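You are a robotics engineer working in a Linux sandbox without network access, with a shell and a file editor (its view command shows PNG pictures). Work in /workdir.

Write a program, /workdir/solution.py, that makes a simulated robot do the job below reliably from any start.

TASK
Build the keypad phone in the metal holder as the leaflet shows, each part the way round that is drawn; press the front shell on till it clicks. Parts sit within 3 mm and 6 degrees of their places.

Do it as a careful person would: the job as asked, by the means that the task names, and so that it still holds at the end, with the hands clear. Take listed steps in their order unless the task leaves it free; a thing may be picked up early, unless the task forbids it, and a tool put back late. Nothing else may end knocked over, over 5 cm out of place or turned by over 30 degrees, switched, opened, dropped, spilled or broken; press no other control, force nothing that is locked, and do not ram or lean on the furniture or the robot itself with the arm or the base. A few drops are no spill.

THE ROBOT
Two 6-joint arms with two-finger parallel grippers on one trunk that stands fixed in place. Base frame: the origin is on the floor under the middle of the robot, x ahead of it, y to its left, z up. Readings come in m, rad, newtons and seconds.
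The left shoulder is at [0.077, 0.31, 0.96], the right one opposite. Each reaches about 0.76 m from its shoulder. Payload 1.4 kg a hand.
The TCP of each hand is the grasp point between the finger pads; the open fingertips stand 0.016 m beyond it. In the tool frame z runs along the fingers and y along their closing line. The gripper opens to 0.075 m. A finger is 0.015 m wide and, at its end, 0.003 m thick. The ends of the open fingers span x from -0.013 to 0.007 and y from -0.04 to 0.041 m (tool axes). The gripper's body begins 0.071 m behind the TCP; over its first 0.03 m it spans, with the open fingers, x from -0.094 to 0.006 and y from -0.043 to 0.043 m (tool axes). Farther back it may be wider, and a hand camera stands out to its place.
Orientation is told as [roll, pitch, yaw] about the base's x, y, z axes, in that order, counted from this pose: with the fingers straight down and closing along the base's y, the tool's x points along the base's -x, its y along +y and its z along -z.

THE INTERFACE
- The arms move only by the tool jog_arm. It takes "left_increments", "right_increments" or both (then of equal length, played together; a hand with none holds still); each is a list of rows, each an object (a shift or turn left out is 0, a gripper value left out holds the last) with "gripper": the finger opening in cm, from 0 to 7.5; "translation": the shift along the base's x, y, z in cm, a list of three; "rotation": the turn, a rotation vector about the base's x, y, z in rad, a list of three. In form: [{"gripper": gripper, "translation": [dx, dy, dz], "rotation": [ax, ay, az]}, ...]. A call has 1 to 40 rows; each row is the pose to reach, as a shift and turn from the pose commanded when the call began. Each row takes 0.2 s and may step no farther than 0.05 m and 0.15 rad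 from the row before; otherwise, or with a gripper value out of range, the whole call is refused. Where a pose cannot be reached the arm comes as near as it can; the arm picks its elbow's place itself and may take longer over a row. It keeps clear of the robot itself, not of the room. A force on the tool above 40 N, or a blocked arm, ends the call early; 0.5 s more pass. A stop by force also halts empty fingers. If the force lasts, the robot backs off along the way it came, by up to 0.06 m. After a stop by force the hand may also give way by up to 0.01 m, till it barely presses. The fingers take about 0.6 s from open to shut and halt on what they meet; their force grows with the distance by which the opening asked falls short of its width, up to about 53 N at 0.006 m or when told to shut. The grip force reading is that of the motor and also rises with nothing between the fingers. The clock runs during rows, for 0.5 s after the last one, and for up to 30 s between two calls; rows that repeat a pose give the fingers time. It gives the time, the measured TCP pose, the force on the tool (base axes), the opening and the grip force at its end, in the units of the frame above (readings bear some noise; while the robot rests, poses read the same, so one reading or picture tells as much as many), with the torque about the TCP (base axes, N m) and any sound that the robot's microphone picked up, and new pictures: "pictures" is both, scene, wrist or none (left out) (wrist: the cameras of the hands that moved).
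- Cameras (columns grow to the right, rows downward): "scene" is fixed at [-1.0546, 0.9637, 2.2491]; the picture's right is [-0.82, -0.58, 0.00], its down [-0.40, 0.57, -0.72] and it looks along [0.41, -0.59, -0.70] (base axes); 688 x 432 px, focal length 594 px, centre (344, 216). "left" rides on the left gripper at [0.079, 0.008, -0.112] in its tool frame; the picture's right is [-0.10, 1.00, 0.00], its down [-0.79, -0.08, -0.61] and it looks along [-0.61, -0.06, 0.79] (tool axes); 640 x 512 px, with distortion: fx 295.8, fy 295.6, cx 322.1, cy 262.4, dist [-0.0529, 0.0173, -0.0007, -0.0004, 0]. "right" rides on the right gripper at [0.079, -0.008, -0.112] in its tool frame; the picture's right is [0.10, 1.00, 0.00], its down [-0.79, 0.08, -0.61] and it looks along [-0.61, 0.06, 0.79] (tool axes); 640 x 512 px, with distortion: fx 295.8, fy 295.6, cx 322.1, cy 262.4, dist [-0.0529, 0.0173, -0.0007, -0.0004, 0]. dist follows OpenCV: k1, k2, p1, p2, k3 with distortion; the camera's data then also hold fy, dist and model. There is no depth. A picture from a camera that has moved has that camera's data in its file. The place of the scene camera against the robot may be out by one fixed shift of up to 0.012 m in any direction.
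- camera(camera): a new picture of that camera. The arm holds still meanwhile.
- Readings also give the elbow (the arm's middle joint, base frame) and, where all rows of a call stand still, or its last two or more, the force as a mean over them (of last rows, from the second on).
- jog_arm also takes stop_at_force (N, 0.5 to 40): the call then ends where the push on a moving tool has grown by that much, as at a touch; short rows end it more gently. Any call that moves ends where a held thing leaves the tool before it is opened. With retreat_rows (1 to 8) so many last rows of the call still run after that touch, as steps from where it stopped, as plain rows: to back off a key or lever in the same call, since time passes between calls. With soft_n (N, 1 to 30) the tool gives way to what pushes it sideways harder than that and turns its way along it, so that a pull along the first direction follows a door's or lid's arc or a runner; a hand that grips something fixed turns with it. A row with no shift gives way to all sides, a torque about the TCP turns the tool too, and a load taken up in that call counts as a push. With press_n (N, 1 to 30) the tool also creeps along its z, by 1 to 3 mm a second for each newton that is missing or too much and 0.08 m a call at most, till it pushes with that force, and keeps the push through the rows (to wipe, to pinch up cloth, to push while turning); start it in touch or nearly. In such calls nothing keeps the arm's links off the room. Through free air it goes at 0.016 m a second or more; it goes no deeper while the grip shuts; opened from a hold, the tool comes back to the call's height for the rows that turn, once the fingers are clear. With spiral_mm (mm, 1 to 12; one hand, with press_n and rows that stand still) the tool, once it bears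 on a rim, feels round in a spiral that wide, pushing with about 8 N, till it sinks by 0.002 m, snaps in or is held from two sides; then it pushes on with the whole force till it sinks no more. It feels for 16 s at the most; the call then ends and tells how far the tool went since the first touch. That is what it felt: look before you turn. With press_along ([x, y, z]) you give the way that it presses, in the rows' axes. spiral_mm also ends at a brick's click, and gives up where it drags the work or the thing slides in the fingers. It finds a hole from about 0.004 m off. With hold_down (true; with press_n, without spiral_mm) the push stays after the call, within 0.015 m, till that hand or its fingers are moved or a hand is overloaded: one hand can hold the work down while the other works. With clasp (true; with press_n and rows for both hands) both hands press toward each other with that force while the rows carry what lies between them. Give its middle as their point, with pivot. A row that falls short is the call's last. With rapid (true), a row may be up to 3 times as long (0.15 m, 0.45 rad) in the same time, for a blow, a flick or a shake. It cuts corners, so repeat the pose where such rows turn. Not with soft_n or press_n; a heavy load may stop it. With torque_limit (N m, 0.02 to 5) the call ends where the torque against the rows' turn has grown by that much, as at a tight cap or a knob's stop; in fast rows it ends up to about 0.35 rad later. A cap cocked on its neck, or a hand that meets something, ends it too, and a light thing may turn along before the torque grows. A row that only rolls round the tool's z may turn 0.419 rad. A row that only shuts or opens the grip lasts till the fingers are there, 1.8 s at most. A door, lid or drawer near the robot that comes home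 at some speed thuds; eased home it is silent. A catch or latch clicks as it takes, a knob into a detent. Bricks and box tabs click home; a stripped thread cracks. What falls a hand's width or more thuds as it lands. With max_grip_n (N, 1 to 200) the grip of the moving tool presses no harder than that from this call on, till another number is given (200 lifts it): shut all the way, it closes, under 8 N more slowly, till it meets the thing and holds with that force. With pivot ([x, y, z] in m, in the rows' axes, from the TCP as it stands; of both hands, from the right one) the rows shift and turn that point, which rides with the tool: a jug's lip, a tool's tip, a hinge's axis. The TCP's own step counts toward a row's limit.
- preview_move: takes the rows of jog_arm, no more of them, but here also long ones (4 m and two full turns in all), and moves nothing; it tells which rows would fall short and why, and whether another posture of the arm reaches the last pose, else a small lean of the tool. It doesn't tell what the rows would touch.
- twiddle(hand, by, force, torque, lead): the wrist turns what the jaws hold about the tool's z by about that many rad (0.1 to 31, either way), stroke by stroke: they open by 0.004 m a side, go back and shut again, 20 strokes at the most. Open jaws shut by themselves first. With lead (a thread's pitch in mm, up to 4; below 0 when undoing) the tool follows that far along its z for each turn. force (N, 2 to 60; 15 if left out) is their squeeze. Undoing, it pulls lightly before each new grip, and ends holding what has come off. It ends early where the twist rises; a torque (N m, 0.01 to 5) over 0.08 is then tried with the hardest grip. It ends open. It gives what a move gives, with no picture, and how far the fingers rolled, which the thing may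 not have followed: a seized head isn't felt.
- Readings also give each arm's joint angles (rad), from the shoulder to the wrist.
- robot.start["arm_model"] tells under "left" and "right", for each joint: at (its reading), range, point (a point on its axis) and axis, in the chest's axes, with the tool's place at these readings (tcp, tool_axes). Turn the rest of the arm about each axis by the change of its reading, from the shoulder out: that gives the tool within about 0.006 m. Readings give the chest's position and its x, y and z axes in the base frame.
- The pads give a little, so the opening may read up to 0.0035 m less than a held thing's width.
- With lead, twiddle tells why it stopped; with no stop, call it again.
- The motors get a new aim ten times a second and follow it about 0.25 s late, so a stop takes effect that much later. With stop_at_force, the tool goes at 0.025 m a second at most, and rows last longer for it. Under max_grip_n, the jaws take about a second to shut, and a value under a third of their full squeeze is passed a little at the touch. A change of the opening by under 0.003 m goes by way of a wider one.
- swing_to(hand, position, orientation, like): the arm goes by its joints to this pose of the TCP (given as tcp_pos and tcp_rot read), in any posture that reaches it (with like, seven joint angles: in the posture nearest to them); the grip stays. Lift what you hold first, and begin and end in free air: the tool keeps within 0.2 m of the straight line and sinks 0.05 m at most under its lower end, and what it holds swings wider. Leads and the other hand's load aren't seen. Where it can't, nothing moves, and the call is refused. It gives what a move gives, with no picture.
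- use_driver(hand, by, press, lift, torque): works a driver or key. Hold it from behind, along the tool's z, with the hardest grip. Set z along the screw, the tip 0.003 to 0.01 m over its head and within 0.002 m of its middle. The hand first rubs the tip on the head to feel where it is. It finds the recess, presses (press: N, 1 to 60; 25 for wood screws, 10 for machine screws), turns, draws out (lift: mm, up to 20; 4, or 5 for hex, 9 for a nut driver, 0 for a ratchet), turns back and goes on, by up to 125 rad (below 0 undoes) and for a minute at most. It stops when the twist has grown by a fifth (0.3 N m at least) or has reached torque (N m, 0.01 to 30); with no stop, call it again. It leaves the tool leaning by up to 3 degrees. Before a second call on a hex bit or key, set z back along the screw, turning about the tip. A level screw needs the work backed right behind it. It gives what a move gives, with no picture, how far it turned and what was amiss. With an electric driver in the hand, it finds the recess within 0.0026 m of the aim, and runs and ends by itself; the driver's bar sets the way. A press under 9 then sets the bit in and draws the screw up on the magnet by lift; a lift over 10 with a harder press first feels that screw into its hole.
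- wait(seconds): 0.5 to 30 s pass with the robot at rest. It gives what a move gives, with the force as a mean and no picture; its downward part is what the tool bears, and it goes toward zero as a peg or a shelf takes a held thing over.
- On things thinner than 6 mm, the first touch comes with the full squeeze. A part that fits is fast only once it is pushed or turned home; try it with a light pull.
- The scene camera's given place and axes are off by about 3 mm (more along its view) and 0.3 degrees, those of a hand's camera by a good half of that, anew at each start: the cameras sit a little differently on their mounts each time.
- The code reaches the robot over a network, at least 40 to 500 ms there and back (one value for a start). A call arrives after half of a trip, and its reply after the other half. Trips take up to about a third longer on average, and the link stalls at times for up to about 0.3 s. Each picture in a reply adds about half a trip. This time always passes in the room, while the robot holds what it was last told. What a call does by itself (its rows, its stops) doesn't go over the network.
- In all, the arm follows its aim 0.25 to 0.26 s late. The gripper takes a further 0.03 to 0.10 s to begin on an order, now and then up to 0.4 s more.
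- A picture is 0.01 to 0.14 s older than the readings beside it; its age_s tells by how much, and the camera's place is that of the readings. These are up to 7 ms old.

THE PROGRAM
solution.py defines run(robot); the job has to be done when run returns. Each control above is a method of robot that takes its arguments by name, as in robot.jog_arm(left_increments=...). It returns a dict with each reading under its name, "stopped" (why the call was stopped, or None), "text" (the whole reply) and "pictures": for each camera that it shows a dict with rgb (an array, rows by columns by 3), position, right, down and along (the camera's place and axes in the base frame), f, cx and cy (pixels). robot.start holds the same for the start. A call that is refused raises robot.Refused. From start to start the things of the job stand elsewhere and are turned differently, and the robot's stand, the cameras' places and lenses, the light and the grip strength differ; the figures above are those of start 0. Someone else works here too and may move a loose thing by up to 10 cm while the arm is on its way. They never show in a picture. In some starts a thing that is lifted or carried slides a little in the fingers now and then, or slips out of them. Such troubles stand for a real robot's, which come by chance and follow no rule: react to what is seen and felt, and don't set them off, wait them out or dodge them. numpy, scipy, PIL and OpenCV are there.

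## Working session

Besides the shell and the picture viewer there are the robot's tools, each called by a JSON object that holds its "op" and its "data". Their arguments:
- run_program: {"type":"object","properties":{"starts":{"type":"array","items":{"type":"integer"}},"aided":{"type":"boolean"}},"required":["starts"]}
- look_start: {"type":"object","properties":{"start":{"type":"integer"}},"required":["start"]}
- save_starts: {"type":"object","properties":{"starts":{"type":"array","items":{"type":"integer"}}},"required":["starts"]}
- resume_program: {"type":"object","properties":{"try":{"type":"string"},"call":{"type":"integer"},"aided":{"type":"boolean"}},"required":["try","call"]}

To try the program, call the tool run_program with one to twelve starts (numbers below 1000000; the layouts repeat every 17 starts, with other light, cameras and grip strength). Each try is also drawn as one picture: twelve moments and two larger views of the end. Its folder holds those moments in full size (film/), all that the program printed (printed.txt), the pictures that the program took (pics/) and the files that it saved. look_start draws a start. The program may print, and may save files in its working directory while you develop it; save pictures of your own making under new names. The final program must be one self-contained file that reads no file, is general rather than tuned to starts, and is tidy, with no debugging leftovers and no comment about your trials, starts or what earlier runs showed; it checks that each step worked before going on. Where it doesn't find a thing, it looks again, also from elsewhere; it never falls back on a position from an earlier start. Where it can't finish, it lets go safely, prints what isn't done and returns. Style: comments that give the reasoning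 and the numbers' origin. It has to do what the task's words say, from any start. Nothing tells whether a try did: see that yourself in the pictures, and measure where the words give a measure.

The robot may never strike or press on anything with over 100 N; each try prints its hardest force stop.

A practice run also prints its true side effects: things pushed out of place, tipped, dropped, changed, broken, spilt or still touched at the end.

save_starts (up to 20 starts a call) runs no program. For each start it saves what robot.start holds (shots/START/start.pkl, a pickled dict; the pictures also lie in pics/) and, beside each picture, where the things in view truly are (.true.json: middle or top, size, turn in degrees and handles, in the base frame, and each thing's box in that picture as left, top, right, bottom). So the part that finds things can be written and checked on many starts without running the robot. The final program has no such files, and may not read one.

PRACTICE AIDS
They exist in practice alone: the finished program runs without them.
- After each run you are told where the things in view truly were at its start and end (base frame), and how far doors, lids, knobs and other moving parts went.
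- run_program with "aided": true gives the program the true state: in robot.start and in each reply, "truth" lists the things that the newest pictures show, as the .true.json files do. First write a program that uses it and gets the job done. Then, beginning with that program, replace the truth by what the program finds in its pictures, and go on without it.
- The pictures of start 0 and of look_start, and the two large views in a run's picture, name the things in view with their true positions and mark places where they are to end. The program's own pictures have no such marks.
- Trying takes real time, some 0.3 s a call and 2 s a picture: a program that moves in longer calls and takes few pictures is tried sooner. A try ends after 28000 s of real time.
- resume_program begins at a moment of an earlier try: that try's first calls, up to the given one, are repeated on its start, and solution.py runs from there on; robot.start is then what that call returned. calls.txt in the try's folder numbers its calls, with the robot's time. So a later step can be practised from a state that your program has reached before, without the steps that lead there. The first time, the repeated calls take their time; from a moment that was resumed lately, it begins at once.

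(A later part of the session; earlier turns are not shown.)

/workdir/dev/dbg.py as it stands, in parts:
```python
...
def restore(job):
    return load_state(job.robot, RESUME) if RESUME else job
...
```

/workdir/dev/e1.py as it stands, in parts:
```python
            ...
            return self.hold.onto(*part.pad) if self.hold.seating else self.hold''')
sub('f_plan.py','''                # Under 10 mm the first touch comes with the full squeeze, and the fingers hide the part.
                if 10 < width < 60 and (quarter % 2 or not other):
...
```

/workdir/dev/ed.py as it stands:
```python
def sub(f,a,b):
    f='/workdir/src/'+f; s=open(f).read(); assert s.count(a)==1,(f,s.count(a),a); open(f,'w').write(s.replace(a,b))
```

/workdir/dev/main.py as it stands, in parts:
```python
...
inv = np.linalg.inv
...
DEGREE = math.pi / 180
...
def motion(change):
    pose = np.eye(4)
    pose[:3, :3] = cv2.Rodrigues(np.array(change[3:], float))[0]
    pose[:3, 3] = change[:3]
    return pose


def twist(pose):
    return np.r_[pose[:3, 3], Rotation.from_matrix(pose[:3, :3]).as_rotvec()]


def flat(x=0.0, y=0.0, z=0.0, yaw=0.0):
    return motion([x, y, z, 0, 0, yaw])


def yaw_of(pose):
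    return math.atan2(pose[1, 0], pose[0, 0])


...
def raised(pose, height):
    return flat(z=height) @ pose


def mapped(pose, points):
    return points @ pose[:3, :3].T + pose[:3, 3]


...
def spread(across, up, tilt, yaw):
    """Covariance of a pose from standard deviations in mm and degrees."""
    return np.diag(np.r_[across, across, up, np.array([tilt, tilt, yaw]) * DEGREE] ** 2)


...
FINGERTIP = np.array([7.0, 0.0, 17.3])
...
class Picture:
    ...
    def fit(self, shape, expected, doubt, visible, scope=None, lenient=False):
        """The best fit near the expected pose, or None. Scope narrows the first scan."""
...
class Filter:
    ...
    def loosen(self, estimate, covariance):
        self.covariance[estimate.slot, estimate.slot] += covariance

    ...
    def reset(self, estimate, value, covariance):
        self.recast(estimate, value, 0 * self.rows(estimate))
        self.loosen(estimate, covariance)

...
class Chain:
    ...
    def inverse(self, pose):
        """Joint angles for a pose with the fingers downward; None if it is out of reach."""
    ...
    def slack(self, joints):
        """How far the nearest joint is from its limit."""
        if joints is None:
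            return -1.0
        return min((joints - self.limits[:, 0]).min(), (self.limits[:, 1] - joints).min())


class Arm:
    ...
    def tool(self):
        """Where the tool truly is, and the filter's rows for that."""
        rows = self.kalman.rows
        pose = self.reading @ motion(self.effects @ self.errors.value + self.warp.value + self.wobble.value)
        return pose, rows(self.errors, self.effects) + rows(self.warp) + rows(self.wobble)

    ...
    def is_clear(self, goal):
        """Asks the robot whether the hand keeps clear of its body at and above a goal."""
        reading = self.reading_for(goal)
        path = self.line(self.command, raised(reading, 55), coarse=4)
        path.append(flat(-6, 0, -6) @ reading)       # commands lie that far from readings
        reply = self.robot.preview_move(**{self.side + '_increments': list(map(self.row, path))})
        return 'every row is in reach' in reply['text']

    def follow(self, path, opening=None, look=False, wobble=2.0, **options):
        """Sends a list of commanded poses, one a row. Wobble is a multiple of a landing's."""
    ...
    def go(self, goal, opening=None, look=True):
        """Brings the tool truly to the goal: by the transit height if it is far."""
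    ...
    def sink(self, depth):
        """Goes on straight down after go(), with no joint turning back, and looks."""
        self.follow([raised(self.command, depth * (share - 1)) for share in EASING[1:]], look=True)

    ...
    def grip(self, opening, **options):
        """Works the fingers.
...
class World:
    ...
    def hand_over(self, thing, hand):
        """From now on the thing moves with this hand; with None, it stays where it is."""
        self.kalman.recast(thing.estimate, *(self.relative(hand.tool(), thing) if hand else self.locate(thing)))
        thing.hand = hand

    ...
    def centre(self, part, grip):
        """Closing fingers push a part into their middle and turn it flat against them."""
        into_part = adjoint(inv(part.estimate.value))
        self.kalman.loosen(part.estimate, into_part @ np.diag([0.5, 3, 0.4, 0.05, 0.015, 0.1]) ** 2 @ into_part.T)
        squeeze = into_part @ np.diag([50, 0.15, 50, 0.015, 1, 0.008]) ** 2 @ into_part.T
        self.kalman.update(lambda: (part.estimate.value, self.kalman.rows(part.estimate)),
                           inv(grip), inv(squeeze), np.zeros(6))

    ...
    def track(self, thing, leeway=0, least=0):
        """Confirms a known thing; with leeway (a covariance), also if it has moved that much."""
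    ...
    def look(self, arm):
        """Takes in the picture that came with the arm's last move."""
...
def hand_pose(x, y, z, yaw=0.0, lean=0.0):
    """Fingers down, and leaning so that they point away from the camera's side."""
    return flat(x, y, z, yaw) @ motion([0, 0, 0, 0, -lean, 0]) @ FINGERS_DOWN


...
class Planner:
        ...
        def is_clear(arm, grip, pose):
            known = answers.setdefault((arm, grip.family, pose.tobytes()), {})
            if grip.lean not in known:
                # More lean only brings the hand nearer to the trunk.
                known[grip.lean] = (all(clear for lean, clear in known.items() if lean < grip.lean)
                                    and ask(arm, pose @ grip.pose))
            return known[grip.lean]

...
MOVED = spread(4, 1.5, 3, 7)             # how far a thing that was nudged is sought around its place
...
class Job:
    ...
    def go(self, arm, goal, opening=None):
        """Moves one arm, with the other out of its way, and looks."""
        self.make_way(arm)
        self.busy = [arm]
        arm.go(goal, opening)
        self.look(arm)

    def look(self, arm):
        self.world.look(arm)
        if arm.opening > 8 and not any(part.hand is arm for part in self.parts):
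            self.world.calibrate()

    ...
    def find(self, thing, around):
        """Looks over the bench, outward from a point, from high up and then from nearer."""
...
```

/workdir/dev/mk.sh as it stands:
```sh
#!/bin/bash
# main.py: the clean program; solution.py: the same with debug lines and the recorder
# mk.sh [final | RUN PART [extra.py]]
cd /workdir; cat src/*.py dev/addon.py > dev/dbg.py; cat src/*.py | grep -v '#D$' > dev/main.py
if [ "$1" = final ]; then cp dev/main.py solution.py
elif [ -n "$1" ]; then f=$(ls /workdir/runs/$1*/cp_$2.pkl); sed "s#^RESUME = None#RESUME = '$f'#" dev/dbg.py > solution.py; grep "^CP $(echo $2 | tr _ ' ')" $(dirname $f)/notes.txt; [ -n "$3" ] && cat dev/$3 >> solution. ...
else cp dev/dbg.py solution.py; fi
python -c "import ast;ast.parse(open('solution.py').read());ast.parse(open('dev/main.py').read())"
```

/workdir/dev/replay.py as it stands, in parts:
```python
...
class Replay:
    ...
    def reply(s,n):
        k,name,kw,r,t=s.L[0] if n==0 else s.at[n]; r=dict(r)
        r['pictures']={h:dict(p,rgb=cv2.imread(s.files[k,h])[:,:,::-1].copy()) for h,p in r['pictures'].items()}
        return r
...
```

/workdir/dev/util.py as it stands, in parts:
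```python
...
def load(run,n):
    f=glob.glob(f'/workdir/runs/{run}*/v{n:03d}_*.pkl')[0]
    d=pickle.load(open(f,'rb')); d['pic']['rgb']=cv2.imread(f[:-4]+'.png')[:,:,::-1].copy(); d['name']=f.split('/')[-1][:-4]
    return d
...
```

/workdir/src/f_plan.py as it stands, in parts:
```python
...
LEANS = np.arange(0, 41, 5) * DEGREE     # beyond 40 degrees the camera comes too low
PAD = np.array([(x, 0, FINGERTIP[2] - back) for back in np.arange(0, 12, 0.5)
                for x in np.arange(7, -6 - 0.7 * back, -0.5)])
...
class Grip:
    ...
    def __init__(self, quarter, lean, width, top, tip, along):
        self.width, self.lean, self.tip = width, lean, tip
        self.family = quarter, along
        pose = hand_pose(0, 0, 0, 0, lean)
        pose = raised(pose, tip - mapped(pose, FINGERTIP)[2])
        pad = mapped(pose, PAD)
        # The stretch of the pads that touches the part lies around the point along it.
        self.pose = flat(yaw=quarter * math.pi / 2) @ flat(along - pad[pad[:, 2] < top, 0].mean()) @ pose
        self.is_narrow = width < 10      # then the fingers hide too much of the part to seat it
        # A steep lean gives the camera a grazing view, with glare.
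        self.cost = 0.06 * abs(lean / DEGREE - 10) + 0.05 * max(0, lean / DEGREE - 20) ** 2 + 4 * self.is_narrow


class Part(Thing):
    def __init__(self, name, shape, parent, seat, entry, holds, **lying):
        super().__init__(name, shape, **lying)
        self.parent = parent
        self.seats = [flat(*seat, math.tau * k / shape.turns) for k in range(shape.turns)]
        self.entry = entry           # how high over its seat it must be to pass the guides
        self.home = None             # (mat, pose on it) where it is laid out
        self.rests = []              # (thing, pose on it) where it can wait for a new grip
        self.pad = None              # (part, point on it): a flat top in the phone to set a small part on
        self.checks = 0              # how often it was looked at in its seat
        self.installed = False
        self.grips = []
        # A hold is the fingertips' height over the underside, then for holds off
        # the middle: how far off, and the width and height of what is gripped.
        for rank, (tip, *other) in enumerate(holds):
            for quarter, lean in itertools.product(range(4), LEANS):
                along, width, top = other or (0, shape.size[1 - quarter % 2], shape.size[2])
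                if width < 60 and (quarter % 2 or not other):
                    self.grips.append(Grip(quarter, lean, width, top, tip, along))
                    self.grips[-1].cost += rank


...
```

```bash
cd /workdir/dev; python - <<'E'
from ed import sub
sub('f_plan.py', """        pose = raised(pose, tip - mapped(pose, FINGERTIP)[2])
""", """        pose = raised(pose, tip - mapped(pose, PAD)[:, 2].min())
""")
sub('f_plan.py', """        # A steep lean gives the camera a grazing view, with glare.
        self.cost = 0.06 * abs(lean / DEGREE - 10) + 0.05 * max(0, lean / DEGREE - 20) ** 2 + 4 * self.is_narrow
""", """        # A steep lean gives the camera a grazing view, with glare. Leaning back is
        # only for parts so near that the robot's own trunk would hide them.
        self.cost = 0.06 * abs(lean / DEGREE - 10) + 0.05 * max(0, lean / DEGREE - 20) ** 2
        self.cost += 0.6 * (lean < 0) + 4 * self.is_narrow
""")
sub('f_plan.py', """itertools.product(range(4), LEANS):""", """itertools.product(range(4), [-5 * DEGREE, *LEANS]):""")
E
bash mk.sh
python - <<'E'
import glob, json, numpy as np
for k in (3,14,16):
    T={}
    for f in glob.glob(f'/workdir/shots/{k}/pics/*.true.json'):
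        for t in json.load(open(f))['things']: T[t['name']]=t
    r,b=T['rear shell'],T['main board']
    print(k, {a:v for a,v in r.items() if a!='box'}); print('  ', {a:v for a,v in b.items() if a!='box'})
E
ls ../runs | grep -E "start(3|14|16|20|31|33|37|48|50)$"; cat x_peel.py
```

```text
3 {'name': 'rear shell', 'centre': [0.346, -0.048, 0.759], 'size': [0.052, 0.122, 0.012], 'yaw': -3.0, 'tilt': 0, 'foot_top_z': [0.753, 0.766]}
   {'name': 'main board', 'centre': [0.33, -0.087, 0.754], 'size': [0.041, 0.111, 0.003], 'yaw': -92.0, 'tilt': 1, 'foot_top_z': [0.752, 0.756]}
14 {'name': 'rear shell', 'centre': [0.311, -0.122, 0.758], 'size': [0.052, 0.122, 0.012], 'yaw': -137.0, 'tilt': 2, 'foot_top_z': [0.75, 0.766]}
   {'name': 'main board', 'centre': [0.296, -0.154, 0.754], 'size': [0.041, 0.111, 0.003], 'yaw': -88.0, 'tilt': 3, 'foot_top_z': [0.752, 0.757]}
16 {'name': 'rear shell', 'centre': [0.46, -0.114, 0.758], 'size': [0.052, 0.122, 0.012], 'yaw': -177.0, 'tilt': 0, 'foot_top_z': [0.752, 0.764]}
   {'name': 'main board', 'centre': [0.43, -0.135, 0.754], 'size': [0.041, 0.111, 0.003], 'yaw': -90.0, 'tilt': 0, 'foot_top_z': [0.752, 0.755]}
008_start16
018_start20
019_start14
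020_start14
020_start16
020_start20
021_start16
021_start20
022_start20

GRIP_FORCE = 200
_adv = Job.advance
def advance(self, part):
    under = self.lying_under(part)
    rel = inv(self.world.pose(part)) @ self.world.pose(under)
    print('under at', rel[:3, 3].round(1), round(yaw_of(rel) / DEGREE))
    for g in part.grips:
        g.cost += 0.2 * abs(mapped(g.pose, FINGERTIP)[1] - rel[1, 3])
    _adv(self, part)
Job.advance = advance
def peel(self, part, under):
    arm, world = part.hand, self.world
    side = np.sign((inv(world.pose(part)) @ world.pose(under))[0, 3])
    edge = inv(arm.tool()[0]) @ world.pose(part) @ flat(side * part.shape.size[0] / 2)
    start, r0 = arm.command, arm.reading
    for a, b in itertools.pairwise(STAGES):
        arm.follow([raised(start @ edge @ motion([0, 0, 0, 0, side * roll * DEGREE, 0]) @ inv(edge), h) for roll, h in np.linspace(a, b, 5)[1:]], look=True)
        e = twist(inv(r0 @ edge) @ arm.reading @ edge)
        print(self.robot.n, b, arm.reply[arm.side + '_ft_force'], arm.reply[arm.side + '_wrist_torque'], round(arm.opening, 1), 'edge', e[:3].round(1), (e[3:] / DEGREE).round(1))
    Job.withdraw = lambda s: None
    raise Failure('stop')
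Job.peel = peel
LIMIT = 0
STAGES = [(0, 0), (0, -10), (5, -15), (10, -18), (15, -18), (20, -18), (20, 0), (20, 16), (0, 28)]
```

```bash
cd /workdir; ls runs/022_start20 runs/021_start16 runs/020_start14 runs/020_start20 runs/021_start20 | head -80; grep "^CP" runs/02[012]_start{20,16,14}/notes.txt; sed -n 1,40p runs/020_start20/notes.txt | cut -c1-170
```

```text
runs/020_start14:
calls.txt
cp_rear_shell.pkl
film
film.png
log.pkl
notes.txt
pics
printed.txt
solution.py

runs/020_start20:
calls.txt
cp_rear_shell.pkl
film
film.png
log.pkl
notes.txt
pics
printed.txt
solution.py

runs/021_start16:
calls.txt
col.pkl
cp_rear_shell.pkl
film
film.png
log.pkl
notes.txt
pics
printed.txt
solution.py

runs/021_start20:
calls.txt
col.pkl
cp_rear_shell.pkl
film
film.png
log.pkl
notes.txt
pics
printed.txt
solution.py

runs/022_start20:
calls.txt
col.pkl
cp_rear_shell.pkl
film
film.png
log.pkl
notes.txt
pics
printed.txt
solution.py
runs/020_start20/notes.txt:CP rear shell call 18
runs/021_start20/notes.txt:CP rear shell call 21
runs/022_start20/notes.txt:CP rear shell call 21
runs/020_start16/notes.txt:CP rear shell call 18
runs/021_start16/notes.txt:CP rear shell call 18
runs/020_start14/notes.txt:CP rear shell call 22
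[3 12s l] go [-0.06 -0.58 -2.11] | 
[3 12s l] found holder [407.18  29.97 750.  ] -94.3 0.0 {'outline': np.float64(0.8378378378378378), 'strip': np.float64(0.8928571428571429), 'screws': np.float64(0.65)} |
[3 12s l] found rear shell [342.56 -44.2  753.07] -7.5 0.5 {'outline': np.float64(0.8629032258064516), 'rim': np.float64(0.9913793103448276), 'pockets': np.float64(1.0)} 
[3 12s l] found keypad [ 447.72 -190.05  751.27] -96.7 0.9 {'outline': np.float64(0.5), 'keys': np.float64(0.7023809523809523), 'green key': np.float64(0.7272727272727273
[3 12s l] found torch [476.27 150.27 752.18] -4.2 0.5 {'outline': np.float64(1.0), 'mark': np.float64(0.875)} | holder:0.82/0 rear s:0.94/0 keypad:0.70/0 torch:0.95/0
[3 12s l] found motor [521.67 231.69 752.45] 64.3 0.3 {'outline': np.float64(0.9166666666666666), 'mark': np.float64(1.0)} | holder:0.82/0 rear s:0.94/0 keypad:0.70/0 tor
[3 12s l] found rear camera [466.95 235.92 752.37] -4.3 0.1 {'outline': np.float64(1.0), 'mark': np.float64(1.0)} | holder:0.82/0 rear s:0.94/0 keypad:0.70/0 torch:0.95/0
[3 12s l] found earpiece [ 368.02 -182.06  751.87] 89.3 0.3 {'outline': np.float64(0.7), 'mark': np.float64(0.8333333333333334)} | holder:0.82/0 rear s:0.94/0 keypad:0.70
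[6 24s l] go [-0.22  1.29  0.8 ] | holder:0.98/1 rear s:0.92/2 torch:0.97/0 rear c:1.00/1
[6 24s l] found right mat [ 400.45 -140.7   740.  ] 85.4 0.0 {'sides': np.float64(1.0), 'ends': np.float64(0.7037037037037037)} | holder:0.98/1 rear s:0.92/2 right :0.87/
[6 24s l] found display [ 297.41 -177.74  752.02] 85.3 0.3 {'outline': np.float64(0.6744186046511628), 'screen': np.float64(1.0), 'flex': np.float64(0.6153846153846154)} 
[6 24s l] found loudspeaker [ 448.87 -168.09  751.84] 174.0 0.3 {'outline': np.float64(0.8431372549019608), 'mark': np.float64(0.4411764705882353)} | holder:0.98/1 rear s
[8 33s l] go [ 0.52 -2.06  1.37] | holder:0.94/2 rear s:0.93/5 right :1.00/0 torch:0.82/0
[8 33s l] found left mat [406.47 192.08 740.01] 89.1 0.0 {'sides': np.float64(1.0), 'ends': np.float64(1.0)} | holder:0.94/2 rear s:0.93/5 left m:1.00/1 right :1.00/0 tor
[8 33s l] found battery [317.76 239.1  751.37] 88.9 1.6 {'outline': np.float64(0.7411764705882353), 'strip': np.float64(0.9615384615384616)} | holder:0.94/2 rear s:0.93/5
[10 41s l] go [-0.38 -1.44 -0.43] | holder:0.94/4 rear s:0.85/1 left m:1.00/1 right :0.74/0 torch:0.95/0 motor:1.00/0 rear c:0.84/0
[13 55s r] go [ 0.82 -5.1   3.34] | holder:0.93/1 rear s:0.84/1 left m:0.98/0 right :0.61/0 batter:0.89/7 keypad:0.80/1
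[15 62s r] go [-2.08  1.33 -2.39] | holder:0.94/1 rear s:0.92/3 left m:1.00/0 right :0.94/1 keypad:0.79/1 displa:0.98/0
[18 69s r] go [ 2.85 -0.95  1.98] | holder:0.93/2 rear s:0.86/1 left m:1.00/0 right :0.87/1 keypad:0.85/0
CP rear shell call 18
[20 69s r] PLAN rear shell right lean 10 tip 0.6 width 52.0 gaps (4.5, 4.5) to holder 0 yaw 87 cost 0.7 | holder:0.93/2 rear s:0.86/1 left m:1.00/0 right :0.87/1 keypad:0
[21 78s r] go [-0.37  0.67 -0.93] | holder:0.93/1 rear s:0.81/1 right :1.00/0
[22 81s r] go [0.56 1.06 1.43] | holder:0.96/1 rear s:0.91/1 right :1.00/0
[23 84s r] go [ 0.11  0.36 -0.03] | holder:0.97/1 rear s:0.87/2 right :1.00/0
[23 84s r] hover [0.39 0.21 5.85] | holder:0.97/1 rear s:0.87/2 right :1.00/0
[24 87s r] go [-0.54 -0.   -0.44] | holder:0.95/1 rear s:0.84/0 right :0.98/0
[24 87s r] down [0.03 0.62 0.45] | holder:0.95/1 rear s:0.84/0 right :0.98/0
[26 89s r] shut 51.6 52.0 13.4 | holder:0.95/1 rear s:0.84/0 right :0.98/0
[27 91s r] lifted 51.6 [ 0.84  0.1   1.61  0.01 -0.02  0.  ] [-0.04 -0.07  1.08 -0.02  0.01  0.  ] | holder:0.89/1 rear s:0.85/10 right :0.66/0
[28 98s r] go [-1.55 -3.24 -2.82] | holder:0.72/3 rear s:0.89/8 left m:1.00/1 right :0.83/0 keypad:0.79/1 torch:0.80/1 motor:0.82/1
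[28 98s r] at [ 3.32 -2.21 19.05] 4.3 [0.17 0.23 0.27] [-2.0, -2.0, -0.4] | holder:0.72/3 rear s:0.89/8 left m:1.00/1 right :0.83/0 keypad:0.79/1 torch:0.80/1 motor:0.82/
Giving up: stop. Not done: fitting the rear shell, fitting the battery, fitting the torch, fitting the loudspeaker, fitting the motor, fitting the rear camera, fitting th
```

```bash
cd /workdir/dev; cat > x_lib.py <<'E'

np.set_printoptions(precision=2, suppress=True, linewidth=200)
def setup(robot):
    job = restore(Job(robot)); w = job.world
    P = {p.name: p for p in job.parts}
    rear, board = P['rear shell'], P['main board']
    return job, w, w.arms[0], w.arms[1], rear, board
def rel(job):
    w = job.world; P = {p.name: p for p in job.parts}
    r = inv(w.pose(P['main board'])) @ w.pose(P['rear shell'])
    return f'shell in board {r[:3,3]} yaw {yaw_of(r)/DEGREE:.1f} normal {r[:2,2]/DEGREE} fits {[round(P[n].fit.share,2) if P[n].fit else None for n in ("rear shell","main board")]}'
def tips_at(x, y, z, yaw, lean, roll=0.0):
    """tool pose with the middle of the pads' ends (tool x = 2) at the point"""
    pose = flat(yaw=yaw * DEGREE) @ motion([0, 0, 0, roll * DEGREE, 0, 0]) @ hand_pose(0, 0, 0, 0, lean * DEGREE)
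    tip = mapped(pose, FINGERTIP); mid = mapped(pose, np.array([2.0, 0, 17.3]))
    return flat(x - mid[0], y - mid[1], z - tip[2]) @ pose
def settle(job, arm, thing, local, opening, heights=(45, 14, 7), tol=(1.3, 1.0, 0.5)):
    w = job.world
    for h in heights: job.go(arm, raised(w.pose(thing) @ local, h), opening)
    for k in range(7):
        job.go(arm, w.pose(thing) @ local, opening)
        miss = twist(inv(w.pose(thing) @ local) @ arm.tool()[0])[:3]
        if (np.abs(miss) < np.array(tol) * (1 + 0.15 * k)).all(): break
    print('settled', arm.side, k, miss)
def ft(arm): return f"{arm.side[0]} F {arm.reply[arm.side + '_ft_force']} T {arm.reply[arm.side + '_wrist_torque']} w {arm.opening:.1f} g {arm.reply[arm.side + '_finger_force']}"
def relook(job, arm, *parts):
    for p in parts: job.world.kalman.loosen(p.estimate, spread(1.5, 0.7, 2, 2))
    job.world.look(arm)
    for p in parts:
        if not p.fit: job.world.track(p, MOVED)
E
cat > x_e1.py <<'E'
def _run(robot):
    job, w, L, R, rear, board = setup(robot)
    print(board.known, rear.known)
    job.find(board, np.array([290, -87, 752.]))
    print(rel(job))
    arm = R
    local = tips_at(0, 22, 0.9, 0, 10, roll=-3.5)
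    local = tips_at(0, 22, 0.6, 90 - 90, 10)
    local = flat(0, 22, 0.4) @ motion([0, 0, 0, -3.5 * DEGREE, 0, 0]) @ tips_at(0, 0, 0, 0, 10)
    print('clear', job.is_clear(arm, w.pose(board) @ local))
    settle(job, arm, board, local, 75)
    print(rel(job))
    for force in (15, 30, 200):
        arm.grip(0, max_grip_n=force)
        for k in range(3):
            arm.follow([arm.command] * (3 if k == 0 else 25), 0, look=True, wobble=0); relook(job, arm, rear, board)
            print(robot.n, force, arm.reply['time'], ft(arm), rel(job))
E
cat x_lib.py x_e1.py > x_e.py; bash mk.sh 022_start20 rear_shell x_e.py
```

```text
CP rear shell call 21
```

{"op": "resume_program", "data": {"try": "022_start20", "call": 21}}

```text
start 20: the program ran to its end; ended at 80 s after 2 calls; force stops 0; side effects: none; picture: runs/030_start20/film.png
truly, at the start (base frame, m): rear shell middle [0.346, -0.048, 0.759], turned -3.0 degrees; small battery middle [0.315, 0.24, 0.755], turned 90.0 degrees; loudspeaker middle [0.395, 0.24, 0.755], turned 0.0 degrees; rear camera middle [0.45, 0.24, 0.755], turned -90.0 degrees; vibration motor middle [0.505, 0.24, 0.755], turned -90.0 degrees; torch module middle [0.465, 0.155, 0.755], turned 0.0 degrees; main board middle [0.33, -0.087, 0.754], turned -92.0 degrees; display module middle [0.307, -0.181, 0.754], turned 88.0 degrees; earpiece middle [0.382, -0.183, 0.754], turned -92.0 degrees; keypad middle [0.462, -0.186, 0.756], turned -92.0 degrees; front shell middle [0.485, -0.095, 0.75], turned -92.0 degrees; parts rest middle [0.408, -0.139, 0.746], turned -92.0 degrees; mended phone middle [0.355, -0.31, 0.748], turned -86.0 degrees; boxed charger middle [0.495, -0.31, 0.749], turned -95.0 degrees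; brown mailer left inner wall middle [0.355, -0.431, 0.741], turned to -0.0 degrees (shut 90.0, open 0.0); parts rest middle [0.405, 0.195, 0.746], turned -90.0 degrees
truly, at the end (base frame, m): rear shell middle [0.346, -0.048, 0.759], turned -3.0 degrees; small battery middle [0.315, 0.24, 0.755], turned 90.0 degrees; loudspeaker middle [0.395, 0.24, 0.755], turned 0.0 degrees; rear camera middle [0.45, 0.24, 0.755], turned -90.0 degrees; vibration motor middle [0.505, 0.24, 0.755], turned -90.0 degrees; torch module middle [0.465, 0.155, 0.755], turned 0.0 degrees; main board middle [0.33, -0.087, 0.754], turned -92.0 degrees; display module middle [0.307, -0.181, 0.754], turned 88.0 degrees; earpiece middle [0.382, -0.183, 0.754], turned -92.0 degrees; keypad middle [0.462, -0.186, 0.756], turned -92.0 degrees; front shell middle [0.485, -0.095, 0.75], turned -92.0 degrees; parts rest middle [0.408, -0.139, 0.746], turned -92.0 degrees; mended phone middle [0.355, -0.31, 0.748], turned -86.0 degrees; boxed charger middle [0.495, -0.31, 0.749], turned -95.0 degrees; parts rest middle [0.405, 0.195, 0.746], turned -90.0 degrees; brown mailer left inner wall middle [0.355, -0.431, 0.741], turned to -0.0 degrees (shut 90.0, open 0.0)
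truly, parts that move: brown mailer left inner wall turns from 90 (shut) to 0 (open) degrees: -0 at the start, -0 to -0 on the way, -0 at the end; brown mailer left front ear turns from 90 (shut) to 0 (open) degrees: -0 at the start, -0 to -0 on the way, -0 at the end; brown mailer left wall top turns from 90 (shut) to 0 (open) degrees: -0 at the start, -0 to -0 on the way, -0 at the end; brown mailer left outer wall turns from 90 (shut) to 0 (open) degrees: -0 at the start, -0 to -0 on the way, -0 at the end
resumed 75.0 75.0 [-0.1 -0.1 -0.2]
True True
shell in board [-39.08  15.33   0.58] yaw 88.6 normal [-1.   -0.03] fits [None, None]
clear False
~~~~~~^^^^^^^^^^^^^^^^^^^^^^^^^^^^
  File "solution.py", line 1977, in settle
    for h in heights: job.go(arm, raised(w.pose(thing) @ local, h), opening)
                      ~~~~~~^^^^^^^^^^^^^^^^^^^^^^^^^^^^^^^^^^^^^^^^^^^^^^^^
  File "solution.py", line 1433, in go
    arm.go(goal, opening)
    ~~~~~~^^^^^^^^^^^^^^^
  File "solution.py", line 888, in go
    self.follow(path + self.line(path[-1], glide[0]) + glide, opening, look, wobble=1)
    ~~~~~~~~~~~^^^^^^^^^^^^^^^^^^^^^^^^^^^^^^^^^^^^^^^^^^^^^^^^^^^^^^^^^^^^^^^^^^^^^^^
  File "solution.py", line 839, in follow
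    raise Stopped(self.reply['stopped'] or f'the {self.side} arm fell short')
<run_path>.Stopped: the right arm fell short

real seconds 6
```

```bash
cd /workdir/dev; sed -i 's/tips_at(0, 0, 0, 0, 10)/tips_at(0, 0, 0, 180, 10)/' x_e1.py; cat x_lib.py x_e1.py > x_e.py; bash mk.sh 022_start20 rear_shell x_e.py
```

```text
CP rear shell call 21
```

{"op": "resume_program", "data": {"try": "022_start20", "call": 21}}

```text
start 20: the program ran to its end; ended at 148 s after 22 calls; force stops 0; side effects: keypad rear is still touched; keypad board is still touched; picture: runs/031_start20/film.png
truly, at the start (base frame, m): rear shell middle [0.346, -0.048, 0.759], turned -3.0 degrees; small battery middle [0.315, 0.24, 0.755], turned 90.0 degrees; loudspeaker middle [0.395, 0.24, 0.755], turned 0.0 degrees; rear camera middle [0.45, 0.24, 0.755], turned -90.0 degrees; vibration motor middle [0.505, 0.24, 0.755], turned -90.0 degrees; torch module middle [0.465, 0.155, 0.755], turned 0.0 degrees; main board middle [0.33, -0.087, 0.754], turned -92.0 degrees; display module middle [0.307, -0.181, 0.754], turned 88.0 degrees; earpiece middle [0.382, -0.183, 0.754], turned -92.0 degrees; keypad middle [0.462, -0.186, 0.756], turned -92.0 degrees; front shell middle [0.485, -0.095, 0.75], turned -92.0 degrees; parts rest middle [0.408, -0.139, 0.746], turned -92.0 degrees; mended phone middle [0.355, -0.31, 0.748], turned -86.0 degrees; boxed charger middle [0.495, -0.31, 0.749], turned -95.0 degrees; brown mailer left inner wall middle [0.355, -0.431, 0.741], turned to -0.0 degrees (shut 90.0, open 0.0); parts rest middle [0.405, 0.195, 0.746], turned -90.0 degrees
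truly, at the end (base frame, m): rear shell middle [0.345, -0.048, 0.76], turned -4.0 degrees; small battery middle [0.315, 0.24, 0.755], turned 90.0 degrees; loudspeaker middle [0.395, 0.24, 0.755], turned 0.0 degrees; rear camera middle [0.45, 0.24, 0.755], turned -90.0 degrees; torch module middle [0.465, 0.155, 0.755], turned 0.0 degrees; main board middle [0.329, -0.087, 0.754], turned -92.0 degrees; display module middle [0.307, -0.181, 0.754], turned 88.0 degrees; earpiece middle [0.382, -0.183, 0.754], turned -92.0 degrees; keypad middle [0.462, -0.186, 0.756], turned -92.0 degrees; front shell middle [0.485, -0.095, 0.75], turned -92.0 degrees; parts rest middle [0.408, -0.139, 0.746], turned -92.0 degrees; mended phone middle [0.355, -0.31, 0.748], turned -86.0 degrees; boxed charger middle [0.495, -0.31, 0.749], turned -95.0 degrees; parts rest middle [0.405, 0.195, 0.746], turned -90.0 degrees; brown mailer left inner wall middle [0.355, -0.431, 0.741], turned to -0.0 degrees (shut 90.0, open 0.0); brown mailer left wall top middle [0.355, -0.463, 0.741], turned to -0.0 degrees (shut 90.0, open 0.0)
truly, parts that move: brown mailer left inner wall turns from 90 (shut) to 0 (open) degrees: -0 at the start, -0 to -0 on the way, -0 at the end; brown mailer left wall top turns from 90 (shut) to 0 (open) degrees: -0 at the start, -0 to -0 on the way, -0 at the end
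resumed 75.0 75.0 [-0.1 -0.1 -0.2]
True True
shell in board [-39.08  15.33   0.58] yaw 88.6 normal [-1.   -0.03] fits [None, None]
clear True
settled right 2 [0.19 0.51 0.39]
shell in board [-38.74  15.15   0.79] yaw 88.8 normal [-1.03  0.2 ] fits [0.74, 0.82]
31 15 105.9 r F [0.1, 0.0, -0.4] T [0.0, -0.02, 0.01] w 66.7 g 14.6 shell in board [-38.6   15.26   1.32] yaw 88.7 normal [-1.25 -1.27] fits [0.74, 0.99]
32 15 111.9 r F [0.8, -0.1, -0.3] T [0.02, 0.01, 0.03] w 66.7 g 14.8 shell in board [-38.35  15.35   1.54] yaw 88.6 normal [-1.3  -1.31] fits [0.73, 0.97]
33 15 117.8 r F [-0.3, 0.3, -0.4] T [-0.03, 0.01, 0.03] w 66.7 g 14.7 shell in board [-38.23  15.41   1.67] yaw 88.6 normal [-1.27 -1.31] fits [0.73, 0.99]
36 30 121.0 r F [-0.4, -0.7, -0.2] T [0.0, 0.01, 0.01] w 66.7 g 26.9 shell in board [-38.2   15.47   1.72] yaw 88.6 normal [-1.31 -1.44] fits [0.73, 0.97]
37 30 126.9 r F [1.0, -0.1, 0.2] T [0.0, -0.05, -0.01] w 66.7 g 27.0 shell in board [-38.23  15.52   1.67] yaw 88.5 normal [-1.23 -1.4 ] fits [0.73, 0.96]
38 30 132.8 r F [0.3, 0.4, -0.2] T [-0.02, 0.0, -0.01] w 66.7 g 27.4 shell in board [-38.3   15.5    1.64] yaw 88.5 normal [-1.25 -1.32] fits [0.75, 0.95]
41 200 136.0 r F [1.3, 0.1, -0.3] T [-0.03, -0.01, 0.01] w 66.4 g 57.0 shell in board [-38.12  15.71   1.66] yaw 88.3 normal [-1.28 -1.28] fits [0.75, 0.98]
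42 200 141.9 r F [0.5, 0.0, 0.0] T [-0.01, 0.03, 0.01] w 66.2 g 57.6 shell in board [-37.98  15.84   1.74] yaw 88.2 normal [-1.35 -1.5 ] fits [0.74, 0.98]
43 200 147.8 r F [-0.9, -1.0, -0.1] T [0.0, -0.01, 0.01] w 66.2 g 56.7 shell in board [-37.94  15.94   1.84] yaw 88.1 normal [-1.25 -1.42] fits [0.74, 0.99]
real seconds 135
```

```bash
cd /workdir/dev; ls ../runs/031_start20/pics | head -40; cat pics.py
```

```text
032_right.json
032_right.png
034_right.json
034_right.png
036_right.json
036_right.png
037_right.json
037_right.png
039_right.json
039_right.png
040_right.json
040_right.png
042_right.json
042_right.png
046_right.json
046_right.png
047_right.json
047_right.png
049_right.json
049_right.png
053_right.json
053_right.png
054_right.json
054_right.png
056_right.json
056_right.png
060_right.json
060_right.png
061_right.json
061_right.png
063_right.json
063_right.png
"""pics.py RUN n1,n2 [x0,y0,x1,y1 scale cols]"""
from replay import *
r=Replay(sys.argv[1]); ims=[]; box=list(map(int,sys.argv[3].split(','))) if len(sys.argv)>3 else [0,0,640,512]; k=float(sys.argv[4]) if len(sys.argv)>4 else 1
for n in map(int,sys.argv[2].split(',')):
    for h in('left','right','scene'):
        if (n,h) in r.files:
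            im=cv2.imread(r.files[n,h])[box[1]:box[3],box[0]:box[2],::-1]; im=cv2.resize(im,None,fx=k,fy=k,interpolation=cv2.INTER_CUBIC); cv2.putText(im,str(n),(5,20),0,.7,(255,255,255),2); ims.append(im)
save('/tmp/a.png',tile(ims,int(sys.argv[5]) if len(sys.argv)>5 else 3))
```

```bash
cd /workdir/dev; rm -f /tmp/a.png; python - <<'E'
import cv2, numpy as np
ims=[cv2.imread(f'/workdir/runs/031_start20/pics/{n}_right.png')[70:330,190:460] for n in ('032','034','036','063')]
ims=[cv2.resize(i,None,fx=2.8,fy=2.8,interpolation=cv2.INTER_CUBIC) for i in ims]
cv2.imwrite('/tmp/a.png',np.vstack([np.hstack(ims[:2]),np.hstack(ims[2:])]))
E
```

```text
(no output)
```

View /tmp/a.png

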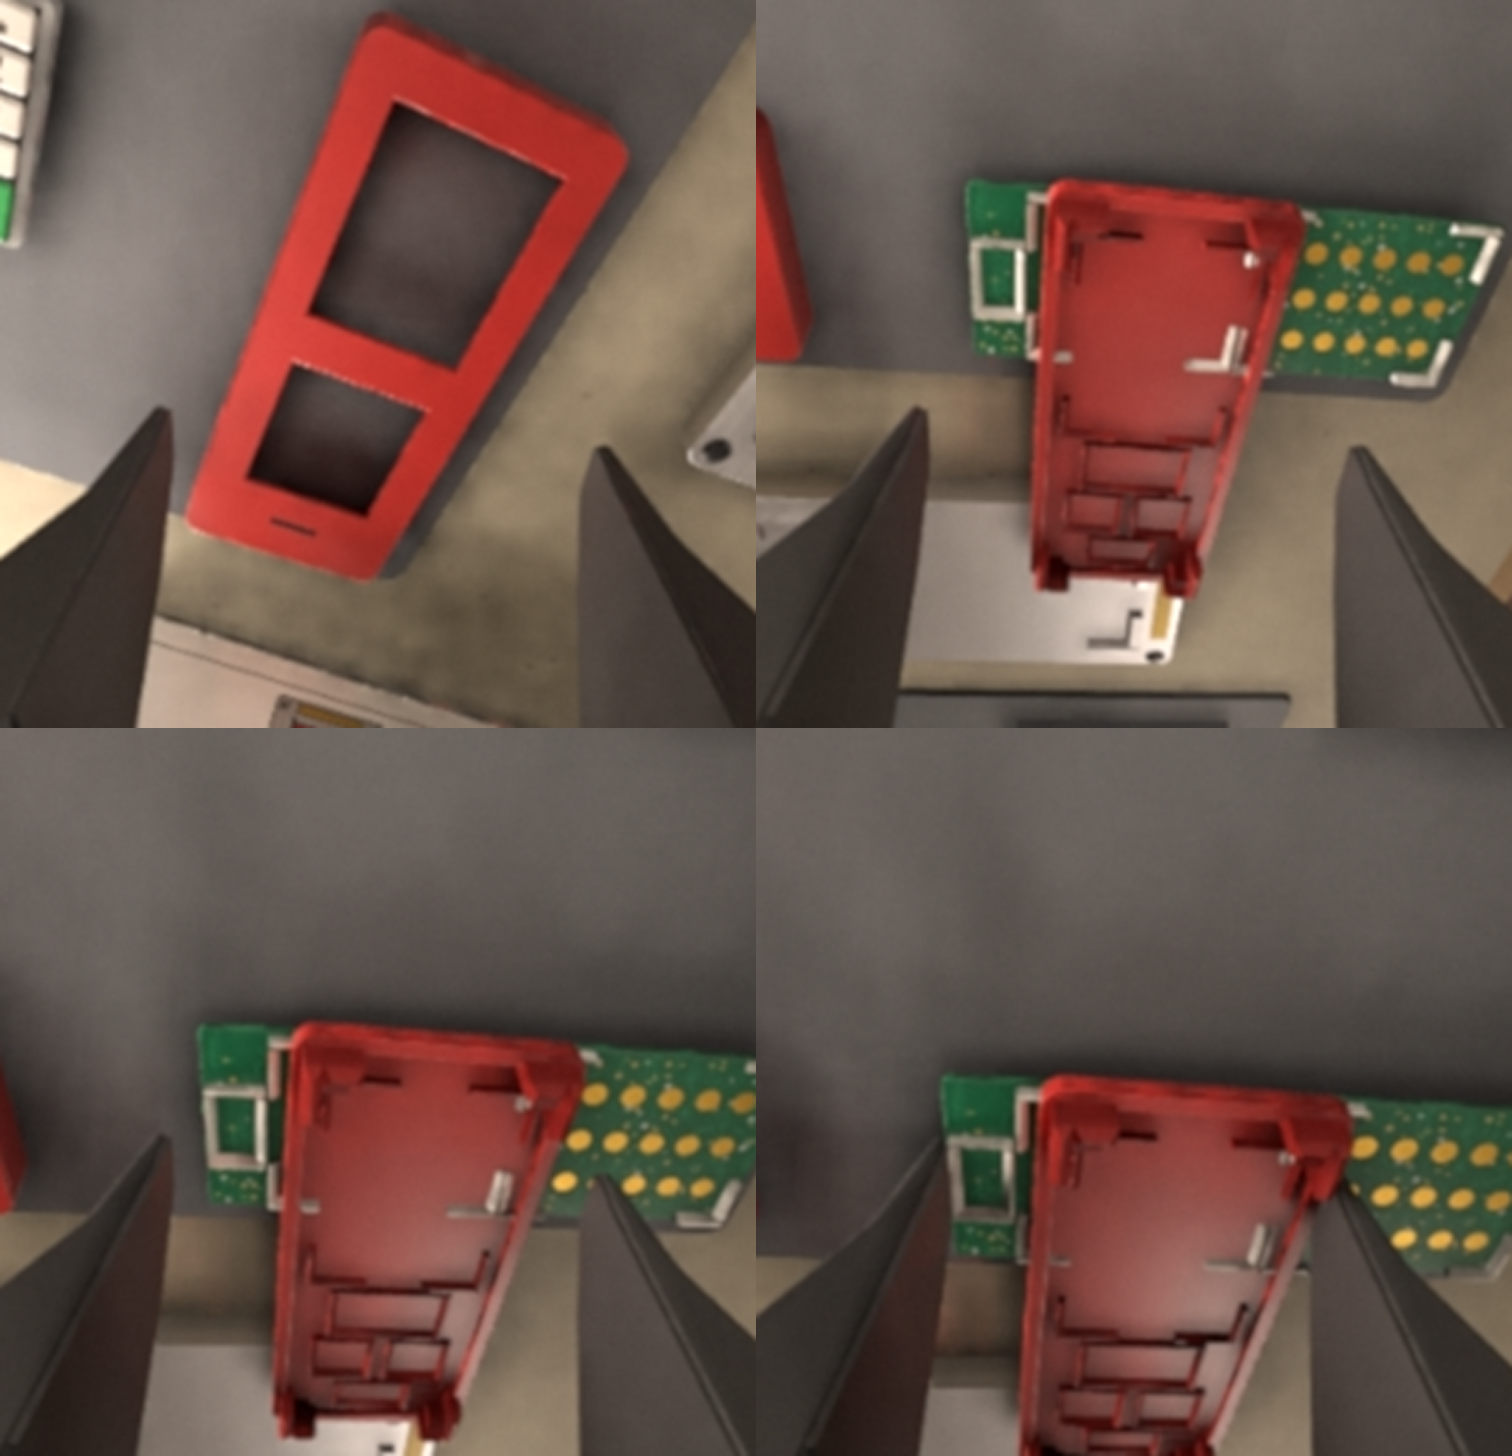

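```bash
cd /workdir/dev; cat >> x_lib.py <<'E'
def shell_grip(job, rear, board, along, tip, lean=10):
    """arm, tool pose in the shell's axes"""
    w = job.world; best = None
    for arm in w.arms:
        for yaw in (90, -90):
            local = tips_at(0, along, tip, yaw, lean)
            j = arm.chain.inverse(raised(w.pose(rear) @ local, 20))
            if arm.chain.slack(j) > 0.15 and job.is_clear(arm, w.pose(rear) @ local):
                score = min(j[2], 1.3) + min(arm.chain.slack(j), 0.6)
                if best is None or score > best[0]: best = score, arm, local
    return best[1:]
E
cat > x_e2.py <<'E'
def _run(robot):
    job, w, L, R, rear, board = setup(robot)
    job.find(board, w.pose(rear)[:3, 3])
    print(rel(job))
    under = inv(w.pose(rear)) @ w.pose(board)
    side = np.sign(under[0, 3])
    arm, local = shell_grip(job, rear, board, ALONG, TIP, LEAN)
    settle(job, arm, rear, local, 61)
    print(rel(job))
    arm.grip(0, max_grip_n=200)
    w.hand_over(rear, arm); w.centre(rear, local)
    arm.follow([arm.command] * 2, look=True, wobble=0); relook(job, arm, board); print('gripped', ft(arm), rel(job))
    edge = inv(arm.tool()[0]) @ w.pose(rear) @ flat(side * 26)
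    along = w.pose(board)[:3, 1]
    start, r0 = arm.command, arm.reading
    def pose(roll, shift, h):
        p = raised(start @ edge @ motion([0, 0, 0, 0, side * roll * DEGREE, 0]) @ inv(edge), h); p[:3, 3] += along * shift; return p
    for a, b in itertools.pairwise(STAGES):
        before = inv(arm.tool()[0]) @ w.pose(board)
        try: arm.follow([pose(*s) for s in np.linspace(a, b, 6)[1:]], look=True)
        except Stopped as e: print(e); break
        w.kalman.reset(board.estimate, arm.tool()[0] @ before, spread(2, 2, 4, 2)); w.kalman.loosen(rear.estimate, spread(.5, .5, 1, .5))
        w.look(arm)
        e = twist(inv(r0 @ edge) @ arm.reading @ edge)
        print(robot.n, b, ft(arm), 'edge', e[:3].round(1), (e[3:] / DEGREE).round(1), rel(job))
ALONG, TIP, LEAN = -53, 5, 10
STAGES = [(0, 0, 0), (0, 0, 18), (22, 22, 24), (22, 22, 10), (24, 22, 0), (26, 22, -10), (28, 22, -20), (30, 22, -28), (32, 22, -34), (22, 22, 25)]
E
cat x_lib.py x_e2.py > x_e.py; bash mk.sh 022_start20 rear_shell x_e.py
```

```text
CP rear shell call 21
```

{"op": "resume_program", "data": {"try": "022_start20", "call": 21}}

```text
start 20: the program ran to its end; ended at 118 s after 19 calls; force stops 0; side effects: keypad rear is still touched; picture: runs/032_start20/film.png
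truly, at the start (base frame, m): rear shell middle [0.346, -0.048, 0.759], turned -3.0 degrees; small battery middle [0.315, 0.24, 0.755], turned 90.0 degrees; loudspeaker middle [0.395, 0.24, 0.755], turned 0.0 degrees; rear camera middle [0.45, 0.24, 0.755], turned -90.0 degrees; vibration motor middle [0.505, 0.24, 0.755], turned -90.0 degrees; torch module middle [0.465, 0.155, 0.755], turned 0.0 degrees; main board middle [0.33, -0.087, 0.754], turned -92.0 degrees; display module middle [0.307, -0.181, 0.754], turned 88.0 degrees; earpiece middle [0.382, -0.183, 0.754], turned -92.0 degrees; keypad middle [0.462, -0.186, 0.756], turned -92.0 degrees; front shell middle [0.485, -0.095, 0.75], turned -92.0 degrees; parts rest middle [0.408, -0.139, 0.746], turned -92.0 degrees; mended phone middle [0.355, -0.31, 0.748], turned -86.0 degrees; boxed charger middle [0.495, -0.31, 0.749], turned -95.0 degrees; brown mailer left inner wall middle [0.355, -0.431, 0.741], turned to -0.0 degrees (shut 90.0, open 0.0); parts rest middle [0.405, 0.195, 0.746], turned -90.0 degrees
truly, at the end (base frame, m): rear shell middle [0.356, -0.047, 0.788], turned -1.0 degrees; small battery middle [0.315, 0.24, 0.755], turned 90.0 degrees; loudspeaker middle [0.395, 0.24, 0.755], turned 0.0 degrees; rear camera middle [0.45, 0.24, 0.755], turned -90.0 degrees; torch module middle [0.465, 0.155, 0.755], turned 0.0 degrees; main board middle [0.344, -0.086, 0.778], turned -87.0 degrees; display module middle [0.307, -0.181, 0.754], turned 88.0 degrees; earpiece middle [0.382, -0.183, 0.754], turned -92.0 degrees; keypad middle [0.462, -0.186, 0.756], turned -92.0 degrees; front shell middle [0.485, -0.094, 0.75], turned -92.0 degrees; parts rest middle [0.409, -0.139, 0.746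], turned -92.0 degrees; mended phone middle [0.355, -0.31, 0.748], turned -86.0 degrees; boxed charger middle [0.495, -0.31, 0.749], turned -95.0 degrees; parts rest middle [0.405, 0.195, 0.746], turned -90.0 degrees; brown mailer left inner wall middle [0.355, -0.431, 0.741], turned to -0.0 degrees (shut 90.0, open 0.0); brown mailer left wall top middle [0.355, -0.463, 0.741], turned to -0.0 degrees (shut 90.0, open 0.0)
truly, parts that move: brown mailer left inner wall turns from 90 (shut) to 0 (open) degrees: -0 at the start, -0 to -0 on the way, -0 at the end; brown mailer left front ear turns from 90 (shut) to 0 (open) degrees: -0 at the start, -0 to -0 on the way, -0 at the end; brown mailer left wall top turns from 90 (shut) to 0 (open) degrees: -0 at the start, -0 to -0 on the way, -0 at the end; brown mailer left outer wall turns from 90 (shut) to 0 (open) degrees: -0 at the start, -0 to -0 on the way, -0 at the end; brown mailer left back ear turns from 90 (shut) to 0 (open) degrees: 0 at the start, 0 to 0 on the way, 0 at the end
resumed 75.0 75.0 [-0.1 -0.1 -0.2]
shell in board [-39.08  15.33   0.58] yaw 88.6 normal [-1.   -0.03] fits [None, None]
settled right 0 [ 0.57 -0.98  0.32]
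shell in board [-38.9   15.05   0.57] yaw 88.7 normal [-0.76  0.33] fits [0.68, 0.86]
gripped r F [1.4, 1.3, 1.3] T [-0.06, 0.14, 0.02] w 46.7 g 57.0 shell in board [-39.84  14.54  -2.51] yaw 88.8 normal [-5.28 -0.15] fits [0.8, 0.85]
32 (0, 0, 18) r F [1.6, 1.9, -1.4] T [0.0, -0.04, -0.01] w 46.7 g 57.1 edge [-1.4 -2.  11.4] [-0.2  0.3 -0.1] shell in board [-39.27  14.03  -2.25] yaw 88.8 normal [-5.66 -0.2 ] fits [0.82, None]
33 (22, 22, 24) r F [1.5, 0.7, 0.0] T [0.0, 0.08, 0.04] w 46.7 g 57.3 edge [20.1 -0.5 17.9] [  0.1 -21.2   0.3] shell in board [-38.14  13.19  -1.61] yaw 88.8 normal [-5.84 -0.07] fits [0.85, None]
34 (22, 22, 10) r F [-1.3, -0.8, 7.8] T [-0.01, 0.58, 0.11] w 46.7 g 56.6 edge [19.9  1.7 16. ] [  0.5 -21.5   0.3] shell in board [-38.3   14.72  -0.59] yaw 88.9 normal [-6.88 -0.63] fits [0.87, 0.9]
35 (24, 22, 0) r F [-2.4, -1.4, 15.0] T [-0.05, 1.1, 0.1] w 46.7 g 57.0 edge [21.6  1.9 13.6] [  0.3 -23.7   0.5] shell in board [-37.97  14.83  -0.68] yaw 88.7 normal [-7.24 -1.13] fits [0.8, 0.94]
36 (26, 22, -10) r F [-6.4, -3.1, 26.7] T [-0.12, 1.93, 0.17] w 46.7 g 56.8 edge [22.5  1.6 13.1] [ -0.2 -26.    0.6] shell in board [-37.77  14.79  -0.82] yaw 88.7 normal [-7.64 -0.52] fits [0.81, 0.94]
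37 (28, 22, -20) r F [-5.9, -2.9, 23.9] T [-0.2, 1.44, 0.12] w 46.7 g 57.1 edge [55.1 12.  21.4] [  0.9 -36.3  -0.8] shell in board [-37.61  14.75  -0.44] yaw 88.9 normal [-7.83 -0.28] fits [0.83, 0.91]
38 (30, 22, -28) r F [-4.1, -4.0, 24.7] T [-0.12, 1.33, 0.15] w 46.7 g 57.8 edge [72.2 27.1 28. ] [  4.3 -41.8  -2.1] shell in board [-36.37  15.26  -0.41] yaw 88.3 normal [-8.04  0.47] fits [0.74, 0.88]
39 (32, 22, -34) r F [-5.3, -3.7, 26.5] T [-0.14, 1.38, 0.17] w 46.7 g 56.9 edge [75.  31.6 31.2] [  5.3 -45.5  -2.9] shell in board [-36.19  15.23  -0.25] yaw 88.3 normal [-7.8   0.61] fits [0.72, 0.93]
40 (22, 22, 25) r F [-2.8, -2.4, -1.0] T [0.01, -0.08, -0.06] w 46.7 g 56.8 edge [16.9  0.6 16.4] [ -0.5 -21.3   0.8] shell in board [-37.11  14.75  -0.36] yaw 88.7 normal [-7.81 -0.21] fits [0.75, 0.87]
real seconds 71
```

```bash
cd /workdir/dev; cat > x_e3.py <<'E'
def _run(robot):
    job, w, L, R, rear, board = setup(robot)
    job.find(board, w.pose(rear)[:3, 3])
    print(rel(job))
    over = inv(w.pose(board)) @ w.pose(rear)
    end = max((np.array([0, s * 50, 1.2]) for s in (-1, 1)), key=lambda p: abs(mapped(over, p)[0]))
    side = np.sign(mapped(over, end)[0])
    A, B = (R, L) if side < 0 else (L, R)
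    local = tips_at(0, GRIP_Y, -3, 90, LEAN)
    print('A clear', job.is_clear(A, w.pose(board) @ local))
    settle(job, A, board, local, 50)
    A.grip(0, max_grip_n=200)
    w.hand_over(board, A); w.centre(board, local)
    A.follow([A.command] * 2, look=True, wobble=0); relook(job, A, rear); print('gripped', ft(A), rel(job))
    job.make_way = lambda arm: None
    point = mapped(w.pose(rear), end)
    for roll in (10, 20, 30):
        goal = tips_at(*point, 0, LEAN, roll * side)
        ok = B.chain.slack(B.chain.inverse(goal)) > 0.1 and B.is_clear(goal)
        print('B clear', roll, ok)
        if ok: break
    else: return
    hold = inv(w.pose(rear)) @ goal
    for h in (40, 12, 6): job.go(B, raised(w.pose(rear) @ hold, h), 0)
    B.sink(PRESS + 6); print('pressed', ft(B))
    A.follow([A.command] * 2, look=True, wobble=0); relook(job, A, rear); print(ft(A), rel(job))
    pivot = inv(A.tool()[0]) @ w.pose(board) @ flat(side * 20.35)
    start, r0 = A.command, A.reading
    def pose(roll, h): return raised(start @ pivot @ motion([0, 0, 0, 0, -side * roll * DEGREE, 0]) @ inv(pivot), h)
    for a, b in itertools.pairwise(STAGES):
        try: A.follow([pose(*s) for s in np.linspace(a, b, 6)[1:]], look=True)
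        except Stopped as e: print(e); break
        e = twist(inv(r0 @ pivot) @ A.reading @ pivot)
        w.kalman.loosen(rear.estimate, spread(2, 5, 5, 2)); w.kalman.loosen(board.estimate, spread(.5, .5, 1, .5))
        w.look(A)
        print(robot.n, b, ft(A), 'B', A.reply[B.side + '_ft_force'], 'edge', e[:3].round(1), (e[3:] / DEGREE).round(1), rel(job))
GRIP_Y, LEAN, PRESS = -28, 10, 18
STAGES = [(0, 0), (0, 12), (2, 20), (5, 26), (8, 32), (12, 38), (16, 42), (0, 12), (0, 0)]
E
cat x_lib.py x_e3.py > x_e.py; bash mk.sh 022_start20 rear_shell x_e.py
```

```text
CP rear shell call 21
```

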